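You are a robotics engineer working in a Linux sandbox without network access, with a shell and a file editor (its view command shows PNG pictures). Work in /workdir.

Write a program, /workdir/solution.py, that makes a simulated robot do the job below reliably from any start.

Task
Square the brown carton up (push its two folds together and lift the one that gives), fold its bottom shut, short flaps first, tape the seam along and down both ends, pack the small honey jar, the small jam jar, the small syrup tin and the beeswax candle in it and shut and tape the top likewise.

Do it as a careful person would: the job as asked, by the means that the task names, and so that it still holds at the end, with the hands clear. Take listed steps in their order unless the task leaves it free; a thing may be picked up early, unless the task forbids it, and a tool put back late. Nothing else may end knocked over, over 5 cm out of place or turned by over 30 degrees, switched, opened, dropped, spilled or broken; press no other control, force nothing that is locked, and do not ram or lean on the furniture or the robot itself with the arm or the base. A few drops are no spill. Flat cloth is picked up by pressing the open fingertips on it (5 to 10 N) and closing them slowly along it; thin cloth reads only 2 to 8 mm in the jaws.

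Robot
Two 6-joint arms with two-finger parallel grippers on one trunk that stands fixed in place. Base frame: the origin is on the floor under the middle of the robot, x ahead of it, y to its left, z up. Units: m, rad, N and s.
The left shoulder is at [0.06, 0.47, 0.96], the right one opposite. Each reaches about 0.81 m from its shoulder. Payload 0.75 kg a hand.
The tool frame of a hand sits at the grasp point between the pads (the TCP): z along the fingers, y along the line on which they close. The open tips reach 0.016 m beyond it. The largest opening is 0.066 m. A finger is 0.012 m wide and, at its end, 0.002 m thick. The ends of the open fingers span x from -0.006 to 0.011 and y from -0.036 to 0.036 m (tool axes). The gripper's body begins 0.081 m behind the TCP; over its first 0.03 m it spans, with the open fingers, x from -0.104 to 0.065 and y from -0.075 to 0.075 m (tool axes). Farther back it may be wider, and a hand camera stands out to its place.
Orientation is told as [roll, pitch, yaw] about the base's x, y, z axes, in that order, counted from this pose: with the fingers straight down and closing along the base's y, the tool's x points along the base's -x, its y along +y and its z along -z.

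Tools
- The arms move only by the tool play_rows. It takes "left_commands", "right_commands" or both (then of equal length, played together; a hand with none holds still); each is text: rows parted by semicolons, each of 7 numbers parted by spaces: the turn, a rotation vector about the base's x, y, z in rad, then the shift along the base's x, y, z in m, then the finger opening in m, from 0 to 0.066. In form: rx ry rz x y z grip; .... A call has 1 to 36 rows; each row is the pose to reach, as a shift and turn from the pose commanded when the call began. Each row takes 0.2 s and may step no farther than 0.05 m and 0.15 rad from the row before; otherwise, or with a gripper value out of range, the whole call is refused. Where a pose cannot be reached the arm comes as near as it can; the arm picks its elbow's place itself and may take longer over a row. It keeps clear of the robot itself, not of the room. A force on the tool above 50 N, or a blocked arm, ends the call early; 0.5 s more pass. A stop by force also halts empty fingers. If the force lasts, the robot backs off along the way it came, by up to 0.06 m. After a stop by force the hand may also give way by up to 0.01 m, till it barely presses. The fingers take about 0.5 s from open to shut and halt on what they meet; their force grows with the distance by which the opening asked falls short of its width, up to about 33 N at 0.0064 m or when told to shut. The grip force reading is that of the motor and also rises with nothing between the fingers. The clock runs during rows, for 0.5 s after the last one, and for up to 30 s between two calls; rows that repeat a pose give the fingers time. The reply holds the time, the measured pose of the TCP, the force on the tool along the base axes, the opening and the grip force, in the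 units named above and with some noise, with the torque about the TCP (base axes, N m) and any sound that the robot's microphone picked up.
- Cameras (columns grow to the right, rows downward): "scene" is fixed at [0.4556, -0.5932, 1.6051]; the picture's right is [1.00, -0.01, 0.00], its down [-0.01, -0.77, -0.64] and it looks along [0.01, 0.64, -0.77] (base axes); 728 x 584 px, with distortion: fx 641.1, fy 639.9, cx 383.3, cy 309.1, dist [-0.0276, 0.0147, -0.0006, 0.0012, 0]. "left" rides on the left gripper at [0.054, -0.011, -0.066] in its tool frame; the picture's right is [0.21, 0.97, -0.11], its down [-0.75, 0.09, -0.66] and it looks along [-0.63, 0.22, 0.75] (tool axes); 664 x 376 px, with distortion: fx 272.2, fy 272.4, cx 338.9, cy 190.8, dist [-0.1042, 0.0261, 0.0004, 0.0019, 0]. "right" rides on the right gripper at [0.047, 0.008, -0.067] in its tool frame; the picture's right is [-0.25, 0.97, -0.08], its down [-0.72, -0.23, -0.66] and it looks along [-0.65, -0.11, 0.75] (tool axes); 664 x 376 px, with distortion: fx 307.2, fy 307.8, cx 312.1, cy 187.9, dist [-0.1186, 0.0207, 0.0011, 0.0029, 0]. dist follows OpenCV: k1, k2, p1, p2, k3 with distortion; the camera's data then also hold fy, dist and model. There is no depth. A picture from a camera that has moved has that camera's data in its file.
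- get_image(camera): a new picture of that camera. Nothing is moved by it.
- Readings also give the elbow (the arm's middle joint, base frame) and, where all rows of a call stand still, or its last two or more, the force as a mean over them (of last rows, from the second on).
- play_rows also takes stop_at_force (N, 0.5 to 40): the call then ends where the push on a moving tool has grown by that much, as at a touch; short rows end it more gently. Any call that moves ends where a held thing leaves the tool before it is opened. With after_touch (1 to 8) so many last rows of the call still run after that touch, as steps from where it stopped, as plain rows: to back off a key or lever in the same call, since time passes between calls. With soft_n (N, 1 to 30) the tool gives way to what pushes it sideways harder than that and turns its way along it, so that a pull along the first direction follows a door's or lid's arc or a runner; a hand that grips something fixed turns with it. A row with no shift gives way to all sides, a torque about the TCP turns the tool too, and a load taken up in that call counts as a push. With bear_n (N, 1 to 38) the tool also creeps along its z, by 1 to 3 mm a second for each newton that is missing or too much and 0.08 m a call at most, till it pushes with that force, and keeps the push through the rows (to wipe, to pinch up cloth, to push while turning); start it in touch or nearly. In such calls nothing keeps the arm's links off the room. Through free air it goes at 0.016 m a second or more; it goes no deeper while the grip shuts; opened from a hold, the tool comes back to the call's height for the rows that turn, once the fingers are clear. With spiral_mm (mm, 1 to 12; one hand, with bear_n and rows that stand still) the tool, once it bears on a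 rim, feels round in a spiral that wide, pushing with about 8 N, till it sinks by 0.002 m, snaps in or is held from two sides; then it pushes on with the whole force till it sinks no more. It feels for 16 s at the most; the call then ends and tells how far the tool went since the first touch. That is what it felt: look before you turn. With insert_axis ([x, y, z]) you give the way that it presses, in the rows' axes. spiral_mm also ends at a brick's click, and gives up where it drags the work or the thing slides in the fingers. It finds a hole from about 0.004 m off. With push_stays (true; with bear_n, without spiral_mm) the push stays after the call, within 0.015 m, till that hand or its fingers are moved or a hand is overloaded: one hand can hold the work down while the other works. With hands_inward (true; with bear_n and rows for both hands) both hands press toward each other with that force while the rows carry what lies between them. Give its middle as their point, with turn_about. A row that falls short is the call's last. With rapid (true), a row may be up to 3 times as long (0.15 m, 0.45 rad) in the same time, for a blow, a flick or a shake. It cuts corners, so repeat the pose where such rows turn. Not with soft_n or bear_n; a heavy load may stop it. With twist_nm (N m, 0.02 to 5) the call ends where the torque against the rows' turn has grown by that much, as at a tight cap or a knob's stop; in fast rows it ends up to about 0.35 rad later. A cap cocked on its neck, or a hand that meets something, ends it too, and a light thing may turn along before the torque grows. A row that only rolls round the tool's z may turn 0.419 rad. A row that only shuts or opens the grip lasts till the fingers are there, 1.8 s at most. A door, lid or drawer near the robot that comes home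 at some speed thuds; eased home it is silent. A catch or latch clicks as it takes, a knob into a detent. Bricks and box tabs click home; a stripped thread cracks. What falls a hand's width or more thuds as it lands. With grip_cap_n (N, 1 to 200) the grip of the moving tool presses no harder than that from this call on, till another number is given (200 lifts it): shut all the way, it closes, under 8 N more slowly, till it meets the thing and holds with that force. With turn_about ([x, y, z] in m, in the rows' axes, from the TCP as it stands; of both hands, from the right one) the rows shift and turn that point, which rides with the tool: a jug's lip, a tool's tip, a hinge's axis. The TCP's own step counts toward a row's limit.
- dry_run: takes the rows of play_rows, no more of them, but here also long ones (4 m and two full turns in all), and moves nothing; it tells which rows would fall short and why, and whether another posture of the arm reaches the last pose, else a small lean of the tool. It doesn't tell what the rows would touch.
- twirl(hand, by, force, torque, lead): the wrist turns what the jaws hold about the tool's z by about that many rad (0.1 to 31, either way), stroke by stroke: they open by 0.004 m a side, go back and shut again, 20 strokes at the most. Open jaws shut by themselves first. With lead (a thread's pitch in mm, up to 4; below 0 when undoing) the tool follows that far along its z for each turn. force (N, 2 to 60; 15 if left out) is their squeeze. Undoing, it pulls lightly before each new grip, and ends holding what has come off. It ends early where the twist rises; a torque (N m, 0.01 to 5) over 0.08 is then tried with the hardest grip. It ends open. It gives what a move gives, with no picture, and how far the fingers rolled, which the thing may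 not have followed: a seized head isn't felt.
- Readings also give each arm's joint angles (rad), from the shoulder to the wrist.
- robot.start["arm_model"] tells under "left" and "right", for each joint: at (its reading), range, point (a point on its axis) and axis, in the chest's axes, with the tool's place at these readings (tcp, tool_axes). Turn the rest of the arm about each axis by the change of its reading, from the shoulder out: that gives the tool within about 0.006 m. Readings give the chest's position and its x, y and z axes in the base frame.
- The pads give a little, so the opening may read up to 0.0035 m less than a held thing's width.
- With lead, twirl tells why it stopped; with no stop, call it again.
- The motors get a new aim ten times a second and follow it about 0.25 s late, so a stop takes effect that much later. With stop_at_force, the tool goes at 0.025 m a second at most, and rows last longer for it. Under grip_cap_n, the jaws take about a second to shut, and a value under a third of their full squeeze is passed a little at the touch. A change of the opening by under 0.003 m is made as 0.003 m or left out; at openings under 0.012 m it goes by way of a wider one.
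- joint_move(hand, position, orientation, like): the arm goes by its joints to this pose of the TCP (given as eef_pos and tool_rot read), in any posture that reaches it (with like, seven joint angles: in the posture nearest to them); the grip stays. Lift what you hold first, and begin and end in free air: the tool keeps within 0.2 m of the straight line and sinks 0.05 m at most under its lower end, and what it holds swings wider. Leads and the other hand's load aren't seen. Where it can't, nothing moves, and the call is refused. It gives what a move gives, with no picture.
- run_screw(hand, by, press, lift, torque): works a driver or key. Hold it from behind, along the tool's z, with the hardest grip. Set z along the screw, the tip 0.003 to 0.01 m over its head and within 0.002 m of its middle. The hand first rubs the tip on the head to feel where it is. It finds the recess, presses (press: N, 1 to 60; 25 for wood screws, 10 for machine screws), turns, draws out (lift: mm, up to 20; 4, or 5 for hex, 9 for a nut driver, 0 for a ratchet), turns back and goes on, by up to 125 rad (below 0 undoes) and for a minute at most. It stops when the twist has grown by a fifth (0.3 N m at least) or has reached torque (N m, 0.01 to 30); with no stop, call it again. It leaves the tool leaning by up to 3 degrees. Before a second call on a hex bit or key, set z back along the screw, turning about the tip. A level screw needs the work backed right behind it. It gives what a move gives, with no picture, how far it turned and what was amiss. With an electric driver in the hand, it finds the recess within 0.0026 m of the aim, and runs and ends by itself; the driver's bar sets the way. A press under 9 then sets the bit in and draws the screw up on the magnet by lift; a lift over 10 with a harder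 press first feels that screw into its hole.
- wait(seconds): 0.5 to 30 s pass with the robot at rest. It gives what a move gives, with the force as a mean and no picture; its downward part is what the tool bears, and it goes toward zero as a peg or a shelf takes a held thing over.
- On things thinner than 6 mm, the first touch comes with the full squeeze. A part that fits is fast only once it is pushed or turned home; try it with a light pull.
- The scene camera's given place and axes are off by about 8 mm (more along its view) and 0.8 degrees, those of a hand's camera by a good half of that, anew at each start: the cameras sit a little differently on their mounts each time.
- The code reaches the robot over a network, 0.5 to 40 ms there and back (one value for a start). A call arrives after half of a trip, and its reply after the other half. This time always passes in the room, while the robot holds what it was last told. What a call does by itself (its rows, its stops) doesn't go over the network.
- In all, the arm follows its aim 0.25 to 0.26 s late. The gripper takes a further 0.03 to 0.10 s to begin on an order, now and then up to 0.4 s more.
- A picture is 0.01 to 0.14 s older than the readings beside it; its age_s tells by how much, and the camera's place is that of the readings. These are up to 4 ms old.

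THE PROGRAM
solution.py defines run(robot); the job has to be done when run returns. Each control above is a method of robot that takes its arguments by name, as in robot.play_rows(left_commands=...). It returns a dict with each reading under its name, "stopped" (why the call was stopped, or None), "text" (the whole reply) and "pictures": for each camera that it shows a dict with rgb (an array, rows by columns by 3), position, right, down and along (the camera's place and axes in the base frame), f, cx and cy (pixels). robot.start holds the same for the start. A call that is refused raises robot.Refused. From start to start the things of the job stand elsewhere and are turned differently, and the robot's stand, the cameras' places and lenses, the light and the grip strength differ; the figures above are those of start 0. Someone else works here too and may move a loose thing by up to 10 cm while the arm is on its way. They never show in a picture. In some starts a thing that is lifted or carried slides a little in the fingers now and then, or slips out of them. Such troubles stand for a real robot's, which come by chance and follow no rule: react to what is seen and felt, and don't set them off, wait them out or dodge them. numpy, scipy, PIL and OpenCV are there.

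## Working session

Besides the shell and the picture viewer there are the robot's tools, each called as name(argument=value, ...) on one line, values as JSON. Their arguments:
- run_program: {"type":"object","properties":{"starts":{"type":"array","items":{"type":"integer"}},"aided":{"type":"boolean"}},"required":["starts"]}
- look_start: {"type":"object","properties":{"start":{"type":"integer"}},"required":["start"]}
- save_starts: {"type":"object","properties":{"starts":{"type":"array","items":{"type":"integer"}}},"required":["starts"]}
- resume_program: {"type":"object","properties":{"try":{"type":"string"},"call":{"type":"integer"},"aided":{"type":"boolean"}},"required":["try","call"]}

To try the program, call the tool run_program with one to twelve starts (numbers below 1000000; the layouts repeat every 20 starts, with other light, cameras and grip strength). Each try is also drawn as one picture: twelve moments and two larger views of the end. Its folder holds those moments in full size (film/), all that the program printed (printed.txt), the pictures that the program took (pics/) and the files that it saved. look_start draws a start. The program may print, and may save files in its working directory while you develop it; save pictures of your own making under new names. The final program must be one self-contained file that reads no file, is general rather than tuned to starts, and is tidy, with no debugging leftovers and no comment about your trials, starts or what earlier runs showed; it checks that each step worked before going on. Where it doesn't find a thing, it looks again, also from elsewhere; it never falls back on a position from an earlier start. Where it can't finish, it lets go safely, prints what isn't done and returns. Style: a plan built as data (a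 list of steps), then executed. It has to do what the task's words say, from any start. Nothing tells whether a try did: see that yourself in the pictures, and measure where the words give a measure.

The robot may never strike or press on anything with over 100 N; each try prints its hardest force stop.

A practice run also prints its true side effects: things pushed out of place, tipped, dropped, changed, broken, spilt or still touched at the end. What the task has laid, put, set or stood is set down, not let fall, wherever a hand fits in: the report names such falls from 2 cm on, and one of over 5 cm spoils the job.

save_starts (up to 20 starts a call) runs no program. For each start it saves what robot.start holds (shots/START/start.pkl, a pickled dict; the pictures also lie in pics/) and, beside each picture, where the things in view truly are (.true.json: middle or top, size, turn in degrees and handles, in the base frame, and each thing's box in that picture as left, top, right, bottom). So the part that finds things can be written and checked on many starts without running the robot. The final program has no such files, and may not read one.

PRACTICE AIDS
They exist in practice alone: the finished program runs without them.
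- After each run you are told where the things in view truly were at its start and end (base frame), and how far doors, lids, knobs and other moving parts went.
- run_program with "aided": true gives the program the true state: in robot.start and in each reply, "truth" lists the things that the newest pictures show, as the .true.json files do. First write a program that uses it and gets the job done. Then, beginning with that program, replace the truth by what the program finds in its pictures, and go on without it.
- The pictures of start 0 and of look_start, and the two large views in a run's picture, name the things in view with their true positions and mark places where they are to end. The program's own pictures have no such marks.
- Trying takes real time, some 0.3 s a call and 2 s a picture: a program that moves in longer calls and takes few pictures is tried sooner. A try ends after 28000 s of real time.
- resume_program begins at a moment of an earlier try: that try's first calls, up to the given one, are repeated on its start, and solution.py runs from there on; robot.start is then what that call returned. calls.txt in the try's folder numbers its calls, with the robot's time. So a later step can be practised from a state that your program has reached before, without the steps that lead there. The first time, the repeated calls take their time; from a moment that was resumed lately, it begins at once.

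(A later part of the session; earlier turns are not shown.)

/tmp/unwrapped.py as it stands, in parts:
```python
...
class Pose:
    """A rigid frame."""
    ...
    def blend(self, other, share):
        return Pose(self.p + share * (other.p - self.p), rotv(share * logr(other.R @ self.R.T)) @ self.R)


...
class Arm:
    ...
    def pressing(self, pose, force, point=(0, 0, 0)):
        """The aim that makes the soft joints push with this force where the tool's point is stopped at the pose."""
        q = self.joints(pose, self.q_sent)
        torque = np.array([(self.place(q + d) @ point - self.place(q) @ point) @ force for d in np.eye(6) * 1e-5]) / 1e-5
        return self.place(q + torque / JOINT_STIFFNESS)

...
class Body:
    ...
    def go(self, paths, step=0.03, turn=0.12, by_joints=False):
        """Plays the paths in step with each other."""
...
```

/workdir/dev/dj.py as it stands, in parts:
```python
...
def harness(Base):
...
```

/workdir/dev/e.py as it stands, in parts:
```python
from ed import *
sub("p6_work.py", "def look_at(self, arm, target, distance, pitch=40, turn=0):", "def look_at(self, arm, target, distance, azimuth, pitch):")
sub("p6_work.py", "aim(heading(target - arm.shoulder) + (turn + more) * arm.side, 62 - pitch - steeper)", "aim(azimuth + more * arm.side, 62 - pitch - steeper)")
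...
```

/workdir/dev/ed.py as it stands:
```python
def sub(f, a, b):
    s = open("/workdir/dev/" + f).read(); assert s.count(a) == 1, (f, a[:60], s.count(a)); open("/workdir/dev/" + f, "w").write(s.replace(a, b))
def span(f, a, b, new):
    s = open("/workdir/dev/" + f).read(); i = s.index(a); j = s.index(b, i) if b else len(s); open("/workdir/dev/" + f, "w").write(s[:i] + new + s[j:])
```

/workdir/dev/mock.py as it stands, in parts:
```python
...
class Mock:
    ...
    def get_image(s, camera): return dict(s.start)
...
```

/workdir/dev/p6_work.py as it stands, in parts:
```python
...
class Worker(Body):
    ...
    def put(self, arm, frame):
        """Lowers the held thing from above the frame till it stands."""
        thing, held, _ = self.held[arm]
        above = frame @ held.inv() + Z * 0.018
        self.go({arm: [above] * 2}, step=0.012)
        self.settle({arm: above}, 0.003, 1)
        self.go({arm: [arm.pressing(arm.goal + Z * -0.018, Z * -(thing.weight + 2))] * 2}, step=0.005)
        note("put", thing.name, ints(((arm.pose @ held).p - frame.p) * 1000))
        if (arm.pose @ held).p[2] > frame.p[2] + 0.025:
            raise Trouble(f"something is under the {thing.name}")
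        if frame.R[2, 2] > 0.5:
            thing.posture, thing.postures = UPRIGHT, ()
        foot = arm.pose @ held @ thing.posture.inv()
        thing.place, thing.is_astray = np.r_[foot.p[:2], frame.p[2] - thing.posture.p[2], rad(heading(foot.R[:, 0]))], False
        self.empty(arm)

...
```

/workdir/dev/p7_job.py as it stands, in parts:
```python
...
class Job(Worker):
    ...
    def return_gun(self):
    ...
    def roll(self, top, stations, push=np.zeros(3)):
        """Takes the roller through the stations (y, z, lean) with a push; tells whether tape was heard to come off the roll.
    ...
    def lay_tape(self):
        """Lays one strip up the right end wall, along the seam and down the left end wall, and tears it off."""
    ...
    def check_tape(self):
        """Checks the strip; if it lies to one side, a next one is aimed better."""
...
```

run_program(starts=[963,968], aided=true)

```text
start 963: the program ran to its end; ended at 474 s after 243 calls; force stops 0; side effects: none; picture: runs/142_start963/film.png
truly, at the start (base frame, m): brown carton middle [0.443, 0.155, 0.739], turned -91.0 degrees; small honey jar middle [0.548, -0.183, 0.772], turned 129.0 degrees; brown carton inside top [0.398, 0.155, 0.826], turned -91.0 degrees; small jam jar middle [0.333, 0.387, 0.769], turned -74.0 degrees; small syrup tin middle [0.559, 0.342, 0.773], turned 150.0 degrees; beeswax candle middle [0.485, -0.194, 0.767], turned 71.0 degrees; brown carton back bottom flap middle [0.346, -0.014, 0.749], turned to 0.0 degrees (shut 90.0, open 0.0); brown carton right bottom flap middle [0.35, -0.049, 0.742], turned to -0.0 degrees (shut 90.0, open 0.0); brown carton back wall middle [0.44, -0.015, 0.749], turned to 178.0 degrees (shut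 90.0, open 0.0); brown carton right wall middle [0.44, -0.051, 0.742], turned to 2.0 degrees (shut 90.0, open 0.0); brown carton back top flap middle [0.534, -0.017, 0.749], turned to 0.0 degrees (shut 90.0, open 0.0); brown carton right top flap middle [0.53, -0.052, 0.742], turned to -0.0 degrees (shut 90.0, open 0.0); brown carton front bottom flap middle [0.349, 0.156, 0.739], turned to 0.0 degrees (shut 90.0, open 0.0); brown carton left bottom flap middle [0.354, 0.191, 0.746], turned to 0.0 degrees (shut 90.0, open 0.0); brown carton left wall middle [0.443, 0.19, 0.746], turned to 2.0 degrees (shut 90.0, open 0.0); brown carton front top flap middle [0.537, 0.153, 0.739], turned to 0.0 degrees (shut 90.0, open 0.0)
truly, at the end (base frame, m): brown carton middle [0.343, -0.127, 0.874], turned -46.0 degrees; small honey jar middle [0.586, -0.419, 0.772], turned 136.0 degrees; brown carton inside top [0.405, -0.067, 0.919], turned -46.0 degrees; small jam jar middle [0.333, 0.387, 0.769], turned -74.0 degrees; small syrup tin middle [0.56, 0.342, 0.773], turned 150.0 degrees; beeswax candle middle [0.496, -0.451, 0.767], turned 68.0 degrees; brown carton left bottom flap middle [0.352, -0.012, 0.921], turned to 90.1 degrees (shut 90.0, open 0.0); brown carton right bottom flap middle [0.461, -0.125, 0.921], turned to 90.0 degrees (shut 90.0, open 0.0); brown carton left wall middle [0.322, 0.02, 0.874], turned to 89.2 degrees (shut 90.0, open 0.0); brown carton front bottom flap middle [0.374, -0.098, 0.925], turned to 90.2 degrees (shut 90.0, open 0.0); brown carton back bottom flap middle [0.439, -0.039, 0.925], turned to 90.3 degrees (shut 90.0, open 0.0); brown carton right wall middle [0.49, -0.156, 0.874], turned to 89.2 degrees (shut 90.0, open 0.0);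 brown carton back wall middle [0.47, -0.009, 0.874], turned to 90.8 degrees (shut 90.0, open 0.0); brown carton left top flap middle [0.323, 0.019, 0.784], turned to 1.2 degrees (shut 90.0, open 0.0); brown carton right top flap middle [0.49, -0.156, 0.784], turned to 0.1 degrees (shut 90.0, open 0.0); brown carton front top flap middle [0.342, -0.128, 0.78], turned to -0.4 degrees (shut 90.0, open 0.0)
truly, parts that move: brown carton back bottom flap turns from 90 (shut) to 0 (open) degrees: 0 at the start, -1.5 to 90.3 on the way, 90.3 at the end; brown carton right bottom flap turns from 90 (shut) to 0 (open) degrees: -0 at the start, -0 to 101.4 on the way, 90 at the end; brown carton back wall turns from 90 (shut) to 0 (open) degrees: 178 at the start, 82.4 to 178 on the way, 90.8 at the end; brown carton right wall turns from 90 (shut) to 0 (open) degrees: 2 at the start, 2 to 97.6 on the way, 89.2 at the end; brown carton back top flap turns from 90 (shut) to 0 (open) degrees: 0 at the start, -0.7 to 1.4 on the way, 1.3 at the end; brown carton right top flap turns from 90 (shut) to 0 (open) degrees: -0 at the start, -0 to 0.1 on the way, 0.1 at the end; brown carton front bottom flap turns from 90 (shut) to 0 (open) degrees: 0 at the start, -0.8 to 90.3 on the way, 90.2 at the end; brown carton left bottom flap turns from 90 (shut) to 0 (open) degrees: 0 at the start, 0 to 149.1 on the way, 90.1 at the end
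Could not square the carton up: the move was stopped in row 6 (right hand): the held thing left the tool; the commanded pose is now the measured one
reached tape

start 968: the program ran to its end; ended at 432 s after 207 calls; force stops 0; side effects: none; picture: runs/142_start968/film.png
truly, at the start (base frame, m): small honey jar middle [0.37, -0.324, 0.765], turned -25.0 degrees; brown carton inside top [0.41, 0.044, 0.82], turned -101.0 degrees; small jam jar middle [0.614, 0.293, 0.762], turned -13.0 degrees; small syrup tin middle [0.603, 0.22, 0.767], turned 33.0 degrees; beeswax candle middle [0.602, -0.31, 0.76], turned -23.0 degrees; brown carton back wall middle [0.422, -0.131, 0.743], turned to 178.0 degrees (shut 90.0, open 0.0); brown carton back bottom flap middle [0.329, -0.114, 0.743], turned to 0.0 degrees (shut 90.0, open 0.0); brown carton right bottom flap middle [0.327, -0.149, 0.736], turned to -0.0 degrees (shut 90.0, open 0.0); brown carton back top flap middle [0.514, -0.149, 0.743], turned to 0.0 degrees (shut 90.0, open 0.0); brown carton front bottom flap middle [0.361, 0.053, 0.733], turned to 0.0 degrees (shut 90.0, open 0.0); red tape gun middle [0.451, -0.45, 0.76], turned 31.0 degrees; brown carton left wall middle [0.46, 0.07, 0.74], turned to 2.0 degrees (shut 90.0, open 0.0); brown carton front top flap middle [0.546, 0.018, 0.733], turned to 0.0 degrees (shut 90.0, open 0.0); brown carton left bottom flap middle [0.372, 0.087, 0.74], turned to 0.0 degrees (shut 90.0, open 0.0); brown carton left top flap middle [0.548, 0.053, 0.74], turned to 0.0 degrees (shut 90.0, open 0.0)
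truly, at the end (base frame, m): brown carton middle [0.343, -0.124, 0.868], turned -47.0 degrees; small honey jar middle [0.319, -0.392, 0.765], turned -25.0 degrees; brown carton inside top [0.407, -0.064, 0.912], turned -47.0 degrees; small jam jar middle [0.614, 0.293, 0.762], turned -13.0 degrees; small syrup tin middle [0.584, 0.376, 0.767], turned 35.0 degrees; beeswax candle middle [0.602, -0.31, 0.76], turned -23.0 degrees; brown carton left bottom flap middle [0.354, -0.01, 0.914], turned to 90.1 degrees (shut 90.0, open 0.0); brown carton right bottom flap middle [0.464, -0.123, 0.915], turned to 90.0 degrees (shut 90.0, open 0.0); brown carton left wall middle [0.326, 0.022, 0.868], turned to 87.8 degrees (shut 90.0, open 0.0); brown carton front bottom flap middle [0.375, -0.094, 0.918], turned to 90.2 degrees (shut 90.0, open 0.0); brown carton right wall middle [0.492, -0.155, 0.868], turned to 87.8 degrees (shut 90.0, open 0.0); brown carton back bottom flap middle [0.443, -0.039, 0.918], turned to 90.3 degrees (shut 90.0, open 0.0); brown carton back wall middle [0.474, -0.01, 0.868], turned to 92.2 degrees (shut 90.0, open 0.0); brown carton left top flap middle [0.326, 0.022, 0.778], turned to -0.0 degrees (shut 90.0, open 0.0); brown carton right top flap middle [0.492, -0.156, 0.778], turned to 0.0 degrees (shut 90.0, open 0.0); brown carton front top flap middle [0.343, -0.124, 0.774], turned to -0.4 degrees (shut 90.0, open 0.0)
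truly, parts that move: brown carton back wall turns from 90 (shut) to 0 (open) degrees: 178 at the start, 83.8 to 178 on the way, 92.2 at the end; brown carton back bottom flap turns from 90 (shut) to 0 (open) degrees: 0 at the start, -1.2 to 90.3 on the way, 90.3 at the end; brown carton right bottom flap turns from 90 (shut) to 0 (open) degrees: -0 at the start, -0 to 101.6 on the way, 90 at the end; brown carton back top flap turns from 90 (shut) to 0 (open) degrees: 0 at the start, -0.8 to 1.4 on the way, 1.4 at the end; brown carton front bottom flap turns from 90 (shut) to 0 (open) degrees: 0 at the start, -1.2 to 90.3 on the way, 90.2 at the end; brown carton left wall turns from 90 (shut) to 0 (open) degrees: 2 at the start, 2 to 96.2 on the way, 87.8 at the end; brown carton front top flap turns from 90 (shut) to 0 (open) degrees: 0 at the start, -0.6 to 1.9 on the way, -0.4 at the end; brown carton left bottom flap turns from 90 (shut) to 0 (open) degrees: 0 at the start, 0 to 142.9 on the way, 90.1 at the end
reached tape
```

```bash
cd /workdir/dev; awk '$1=="R" && $2>=59 && $2<=73' ../runs/142_start968/trace.txt | cut -c1-130; cat > ../solution.py <<'EOF'
def run(robot):
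    s = robot.start
    print(s["stopped"], s["right_contact_force"], s["right_grip_width"], s["right_gripper_force"], s["right_eef_pos"], s["right_tool_rot"], s["right_joint angles"])
    for c in ("scene", "right"): robot.get_image(camera=c)
EOF
```

```text
R 59 (376,-343,849) (-1,-1,-1) q(26,16,210,26,90,-182) (0,0,1,0,0,0) F(3,0,4) w0.0660/0
R 62 (374,-334,820) (-2,-2,-2) q(28,22,213,29,81,-184) (0,0,1,0,0,0) F(1,0,3) w0.0660/0
R 63 (376,-333,822) (2,0,0) q(29,22,213,29,81,-184) (0,0,0,0,0,0) F(-8,-3,1) w0.0660/0
R 64 (373,-320,774) (-1,-1,-1) q(33,35,215,35,66,-188) (0,0,0,0,0,0) F(0,-1,6) w0.0507/33
R 65 (372,-321,802) (-1,1,-4) q(33,27,214,31,74,-183) (0,1,0,0,0,0) F(0,0,-9) w0.0507/33
R 66 (319,-388,797) (-1,0,-3) q(15,13,239,33,68,-205) (0,1,0,0,0,0) F(8,2,-8) w0.0507/33
R 67 (319,-388,790) (-1,-1,-1) q(15,15,240,35,65,-206) (-1,0,0,0,0,-1) F(1,1,2) w0.0507/33
R 68 (318,-389,771) (0,-1,2) q(15,22,241,38,59,-211) (-1,-1,0,0,0,0) F(0,-2,15) w0.0507/32
R 69 (318,-390,822) (0,-1,-1) q(14,5,238,29,77,-199) (-1,1,0,1,0,-1) F(-1,1,-7) w0.0616/0
R 70 (318,-390,822) (0,-1,-1) q(14,5,238,29,77,-199) (-1,1,0,1,0,-1) F(-1,2,-6) w0.0616/0
R 73 (318,-390,822) (0,-1,-1) q(14,5,238,29,77,-199) (-1,1,0,1,0,-1) F(-1,1,-6) w0.0616/0
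```

resume_program(try="138_start968", call=69, aided=true)

```text
start 968: the program ran to its end; ended at 103 s after 2 calls; force stops 1, the hardest at 67 N; side effects: gift honey is still touched; picture: runs/143_start968/film.png
truly, at the start (base frame, m): small honey jar middle [0.37, -0.324, 0.765], turned -25.0 degrees; brown carton inside top [0.41, 0.044, 0.82], turned -101.0 degrees; small jam jar middle [0.614, 0.293, 0.762], turned -13.0 degrees; small syrup tin middle [0.603, 0.22, 0.767], turned 33.0 degrees; beeswax candle middle [0.602, -0.31, 0.76], turned -23.0 degrees; brown carton back wall middle [0.422, -0.131, 0.743], turned to 178.0 degrees (shut 90.0, open 0.0); brown carton back bottom flap middle [0.329, -0.114, 0.743], turned to 0.0 degrees (shut 90.0, open 0.0); brown carton right bottom flap middle [0.327, -0.149, 0.736], turned to -0.0 degrees (shut 90.0, open 0.0); brown carton back top flap middle [0.514, -0.149, 0.743], turned to 0.0 degrees (shut 90.0, open 0.0); brown carton front bottom flap middle [0.361, 0.053, 0.733], turned to 0.0 degrees (shut 90.0, open 0.0); red tape gun middle [0.451, -0.45, 0.76], turned 31.0 degrees; brown carton left wall middle [0.46, 0.07, 0.74], turned to 2.0 degrees (shut 90.0, open 0.0); brown carton front top flap middle [0.546, 0.018, 0.733], turned to 0.0 degrees (shut 90.0, open 0.0); brown carton left bottom flap middle [0.372, 0.087, 0.74], turned to 0.0 degrees (shut 90.0, open 0.0); brown carton left top flap middle [0.548, 0.053, 0.74], turned to 0.0 degrees (shut 90.0, open 0.0)
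truly, at the end (base frame, m): small honey jar middle [0.328, -0.386, 0.765], turned -20.0 degrees; brown carton inside top [0.41, 0.044, 0.82], turned -101.0 degrees; small jam jar middle [0.614, 0.293, 0.762], turned -13.0 degrees; small syrup tin middle [0.603, 0.22, 0.767], turned 33.0 degrees; beeswax candle middle [0.602, -0.31, 0.76], turned -23.0 degrees; red tape gun middle [0.451, -0.45, 0.76], turned 31.0 degrees; brown carton right wall middle [0.415, -0.166, 0.736], turned to 2.0 degrees (shut 90.0, open 0.0); brown carton right bottom flap middle [0.327, -0.149, 0.736], turned to -0.0 degrees (shut 90.0, open 0.0); brown carton right top flap middle [0.503, -0.183, 0.736], turned to -0.0 degrees (shut 90.0, open 0.0); brown carton back wall middle [0.422, -0.131, 0.743], turned to 178.0 degrees (shut 90.0, open 0.0); brown carton back bottom flap middle [0.329, -0.114, 0.743], turned to 0.0 degrees (shut 90.0, open 0.0); brown carton back top flap middle [0.514, -0.149, 0.743], turned to 0.0 degrees (shut 90.0, open 0.0); brown carton front bottom flap middle [0.361, 0.053, 0.733], turned to 0.0 degrees (shut 90.0, open 0.0)
truly, parts that move: brown carton back wall turns from 90 (shut) to 0 (open) degrees: 178 at the start, 178 to 178 on the way, 178 at the end; brown carton back bottom flap turns from 90 (shut) to 0 (open) degrees: 0 at the start, 0 to 0 on the way, 0 at the end; brown carton right bottom flap turns from 90 (shut) to 0 (open) degrees: -0 at the start, -0 to -0 on the way, -0 at the end; brown carton back top flap turns from 90 (shut) to 0 (open) degrees: 0 at the start, 0 to 0 on the way, 0 at the end; brown carton front bottom flap turns from 90 (shut) to 0 (open) degrees: 0 at the start, 0 to 0 on the way, 0 at the end; brown carton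 left wall turns from 90 (shut) to 0 (open) degrees: 2 at the start, 2 to 2 on the way, 2 at the end; brown carton front top flap turns from 90 (shut) to 0 (open) degrees: 0 at the start, 0 to 0 on the way, 0 at the end; brown carton left bottom flap turns from 90 (shut) to 0 (open) degrees: 0 at the start, 0 to 0 on the way, 0 at the end
stopped in row 4 (right hand): the force on the tool passed its limit at 67 N (the readings are from after the stop); the commanded pose is now the measured one [-3.1, 0.3, 29.5] 0.0466 32.7 [0.3246, -0.3878, 0.8038] [-0.044, -0.218, 1.916] [0.143, 0.157, 0.0, 2.391, 0.382, 0.63, -2.084]
```

```bash
cd /workdir/dev; cat > /tmp/fz.py <<'EOF'
import re, glob, numpy as np
free=[]; touch=[]
for f in sorted(glob.glob("/workdir/runs/1[0-4]*_start*/trace.txt")):
    for a in "LR":
        P=[[float(x) for x in re.findall(r"-?\d+\.?\d*", l)] for l in open(f) if l[0]==a]
        for o,p,q,n in zip(P,P[1:],P[2:],P[3:]):
            if q[-1]>15 and q[-2]>0.018 and n[-1]<3 and 15<p[3]-q[3]<40 and n[3]>q[3]+30:
                touch.append(q[-3])
                if o[3]>p[3]+4: free.append(p[-3])
print(len(free), np.percentile(free,[0,50,90,99,100])); print(len(touch), np.percentile(touch,[0,10,50,90,99,100]))
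EOF
python3 /tmp/fz.py; PYTHONPATH=. python3 - <<'EOF'
from ed import sub
sub("p6_work.py", '''till it stands."""
        thing, held, _ = self.held[arm]
        above''', '''till it stands, which it does sooner if it has slid in the fingers."""
        thing, held, _ = self.held[arm]
        above''')
sub("p6_work.py", '''        self.go({arm: [arm.pressing(arm.goal + Z * -0.018, Z * -(thing.weight + 2))] * 2}, step=0.005)
''', '''        start, end = arm.goal, arm.pressing(arm.goal + Z * -0.018, Z * -(thing.weight + 2))
        for share in (0.3, 0.6, 1):
            if arm.force[2] < 20:
                self.go({arm: [start.blend(end, share)] * 2}, step=0.005)
''')
EOF
./mkd
```

```text
493 [-2.  2.  4.  5. 20.]
894 [ 0.    4.    8.   13.   26.28 40.  ]
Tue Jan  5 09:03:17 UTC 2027
```

```bash
cd /workdir/dev; sed -i 's/if arm.force\[2\] < 20:/if arm.force[2] < 15:/' p6_work.py; sed -n '/def put/,/note("put"/p' p6_work.py; grep MARK ../runs/142_start968/notes.txt | tail -5; cat > x.py <<'EOF'

_land = Job.land
def bad_land(self, top, station):
    if not getattr(self, "provoked", False):
        self.provoked = True
        top = top @ Pose(Y * -0.019)
        self.roll(top, [station + (0, 0.024, 0)])
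    return _land(self, top, station)
Job.land = bad_land
def run(robot):
    j = harness(Job)(robot)
    j.lay_tape(); j.return_gun(); j.check_tape(); print("taped whole")
EOF
./mkx x.py
```

```text
    def put(self, arm, frame):
        """Lowers the held thing from above the frame till it stands, which it does sooner if it has slid in the fingers."""
        thing, held, _ = self.held[arm]
        above = frame @ held.inv() + Z * 0.018
        self.go({arm: [above] * 2}, step=0.012)
        self.settle({arm: above}, 0.003, 1)
        start, end = arm.goal, arm.pressing(arm.goal + Z * -0.018, Z * -(thing.weight + 2))
        for share in (0.3, 0.6, 1):
            if arm.force[2] < 15:
                self.go({arm: [start.blend(end, share)] * 2}, step=0.005)
        note("put", thing.name, ints(((arm.pose @ held).p - frame.p) * 1000))
MARK aslant call 150 t=277.4
MARK gun call 161 t=308.6
MARK start call 173 t=340.4
MARK laid call 194 t=397.3
MARK tape call 207 t=432.0
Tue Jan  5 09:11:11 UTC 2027
```

resume_program(try="142_start968", call=161, aided=true)

```text
start 968: the program ran to its end; ended at 438 s after 50 calls; force stops 0; side effects: none; picture: runs/144_start968/film.png
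truly, at the start (base frame, m): small honey jar middle [0.37, -0.324, 0.765], turned -25.0 degrees; brown carton inside top [0.41, 0.044, 0.82], turned -101.0 degrees; small jam jar middle [0.614, 0.293, 0.762], turned -13.0 degrees; small syrup tin middle [0.603, 0.22, 0.767], turned 33.0 degrees; beeswax candle middle [0.602, -0.31, 0.76], turned -23.0 degrees; brown carton back wall middle [0.422, -0.131, 0.743], turned to 178.0 degrees (shut 90.0, open 0.0); brown carton back bottom flap middle [0.329, -0.114, 0.743], turned to 0.0 degrees (shut 90.0, open 0.0); brown carton right bottom flap middle [0.327, -0.149, 0.736], turned to -0.0 degrees (shut 90.0, open 0.0); brown carton back top flap middle [0.514, -0.149, 0.743], turned to 0.0 degrees (shut 90.0, open 0.0); brown carton front bottom flap middle [0.361, 0.053, 0.733], turned to 0.0 degrees (shut 90.0, open 0.0); red tape gun middle [0.451, -0.45, 0.76], turned 31.0 degrees; brown carton left wall middle [0.46, 0.07, 0.74], turned to 2.0 degrees (shut 90.0, open 0.0); brown carton front top flap middle [0.546, 0.018, 0.733], turned to 0.0 degrees (shut 90.0, open 0.0); brown carton left bottom flap middle [0.372, 0.087, 0.74], turned to 0.0 degrees (shut 90.0, open 0.0); brown carton left top flap middle [0.548, 0.053, 0.74], turned to 0.0 degrees (shut 90.0, open 0.0)
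truly, at the end (base frame, m): brown carton middle [0.341, -0.123, 0.868], turned -47.0 degrees; small honey jar middle [0.319, -0.392, 0.765], turned -25.0 degrees; brown carton inside top [0.404, -0.063, 0.912], turned -47.0 degrees; small jam jar middle [0.614, 0.293, 0.762], turned -13.0 degrees; small syrup tin middle [0.584, 0.376, 0.767], turned 35.0 degrees; beeswax candle middle [0.602, -0.31, 0.76], turned -23.0 degrees; brown carton left bottom flap middle [0.351, -0.009, 0.914], turned to 90.1 degrees (shut 90.0, open 0.0); brown carton right bottom flap middle [0.461, -0.122, 0.915], turned to 90.0 degrees (shut 90.0, open 0.0); brown carton left wall middle [0.323, 0.023, 0.868], turned to 87.8 degrees (shut 90.0, open 0.0); brown carton front bottom flap middle [0.372, -0.093, 0.918], turned to 90.2 degrees (shut 90.0, open 0.0); brown carton right wall middle [0.49, -0.154, 0.868], turned to 87.8 degrees (shut 90.0, open 0.0); brown carton back bottom flap middle [0.44, -0.038, 0.918], turned to 90.3 degrees (shut 90.0, open 0.0); brown carton back wall middle [0.472, -0.009, 0.868], turned to 92.2 degrees (shut 90.0, open 0.0); brown carton left top flap middle [0.323, 0.023, 0.778], turned to 0.0 degrees (shut 90.0, open 0.0); brown carton right top flap middle [0.49, -0.155, 0.778], turned to 0.0 degrees (shut 90.0, open 0.0); brown carton front top flap middle [0.341, -0.123, 0.774], turned to -0.4 degrees (shut 90.0, open 0.0)
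truly, parts that move: brown carton back wall turns from 90 (shut) to 0 (open) degrees: 178 at the start, 83.8 to 178 on the way, 92.2 at the end; brown carton back bottom flap turns from 90 (shut) to 0 (open) degrees: 0 at the start, -1.2 to 90.3 on the way, 90.3 at the end; brown carton right bottom flap turns from 90 (shut) to 0 (open) degrees: -0 at the start, -0 to 101.6 on the way, 90 at the end; brown carton back top flap turns from 90 (shut) to 0 (open) degrees: 0 at the start, -0.8 to 1.3 on the way, 1.1 at the end; brown carton front bottom flap turns from 90 (shut) to 0 (open) degrees: 0 at the start, -1.2 to 90.3 on the way, 90.2 at the end; brown carton left wall turns from 90 (shut) to 0 (open) degrees: 2 at the start, 2 to 96.2 on the way, 87.8 at the end; brown carton front top flap turns from 90 (shut) to 0 (open) degrees: 0 at the start, -0.6 to 1.9 on the way, -0.4 at the end; brown carton left bottom flap turns from 90 (shut) to 0 (open) degrees: 0 at the start, 0 to 142.9 on the way, 90.1 at the end
resumed 142_start968 gun 0.0005
taped whole
```

```bash
cd /workdir/dev; D=$(ls -d ../runs/14*_start968 | tail -1); echo $D; grep -E "^roll|TEXT|^tape" $D/notes.txt | sed 's/slip.*carton/c/' | cut -c1-100
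```

```text
../runs/144_start968
TEXT 13 heard: rip
roll (4,-132,-40) F(10,-12,-10) true(-2,-136,-43) c(0,3,0) g0
roll (4,-131,-27) F(-1,-4,-11) true(-2,-136,-32) c(0,3,0) g0
TEXT 15 heard: rip
roll (4,-130,-26) F(6,-11,-10) true(-3,-137,-34) c(1,3,0) g0
TEXT 16 heard: rip
roll (3,-129,-11) F(0,-6,-11) true(-5,-137,-20) c(1,3,0) g0
roll (5,-120,17) F(-1,-2,-9) true(-4,-127,9) c(1,3,0) g0
roll (8,-104,36) F(12,-4,-5) true(1,-105,32) c(1,-4,0) g0
roll (7,-104,39) F(-10,3,-5) true(0,-125,35) c(1,15,0) g0
roll (-3,-116,-6) F(1,-1,1) true(-9,-137,-10) c(1,15,0) g0
roll (7,-104,36) F(10,-4,-6) true(0,-116,32) c(1,7,0) g0
TEXT 22 heard: rip
roll (5,-107,15) F(2,-1,12) true(-5,-117,11) c(1,7,0) g0
TEXT 23 heard: rip, rip
roll (1,-44,12) F(8,-2,4) true(-7,-53,12) c(1,7,0) g0
TEXT 25 heard: rip, rip, rip, rip
roll (3,94,11) F(-5,-7,3) true(-4,84,11) c(1,7,0) g-0
roll (3,119,11) F(-7,-6,5) true(-4,98,12) c(-1,14,1) g-0
roll (7,148,-6) F(2,2,0) true(1,140,-7) c(1,7,1) g-0
TEXT 29 heard: rip
roll (5,143,-15) F(8,17,-7) true(-7,136,-20) c(2,9,1) g-2
TEXT 30 heard: rip
roll (6,144,-36) F(-2,4,0) true(-6,135,-38) c(2,9,1) g-5
TEXT 31 heard: rip
roll (6,143,-48) F(2,8,1) true(-6,136,-53) c(2,9,1) g-6
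roll (5,160,-50) F(6,8,-9) true(-5,151,-51) c(2,9,1) g-7
roll (8,175,-37) F(10,10,-7) true(-3,166,-36) c(2,9,1) g-7
TEXT 34 heard: snap
roll (9,175,69) F(1,2,-10) true(-1,165,69) c(2,9,1) g-7
tape ######################### aim 0.0049
```

```bash
cd /workdir/dev; ./mkf; ./ck; mkdir -p old/v145; cp p[0-9]_*.py old/v145/; cp ../solution.py old/final_e.py
```

```text
2476 lines; longest [120, 120, 120, 120, 120]
unused []
undefined set()
['print(f"Could not {name}: {trouble}")', 'print("Not done: " + "; ".join(step.name for step in undone) if undone else "The']
```

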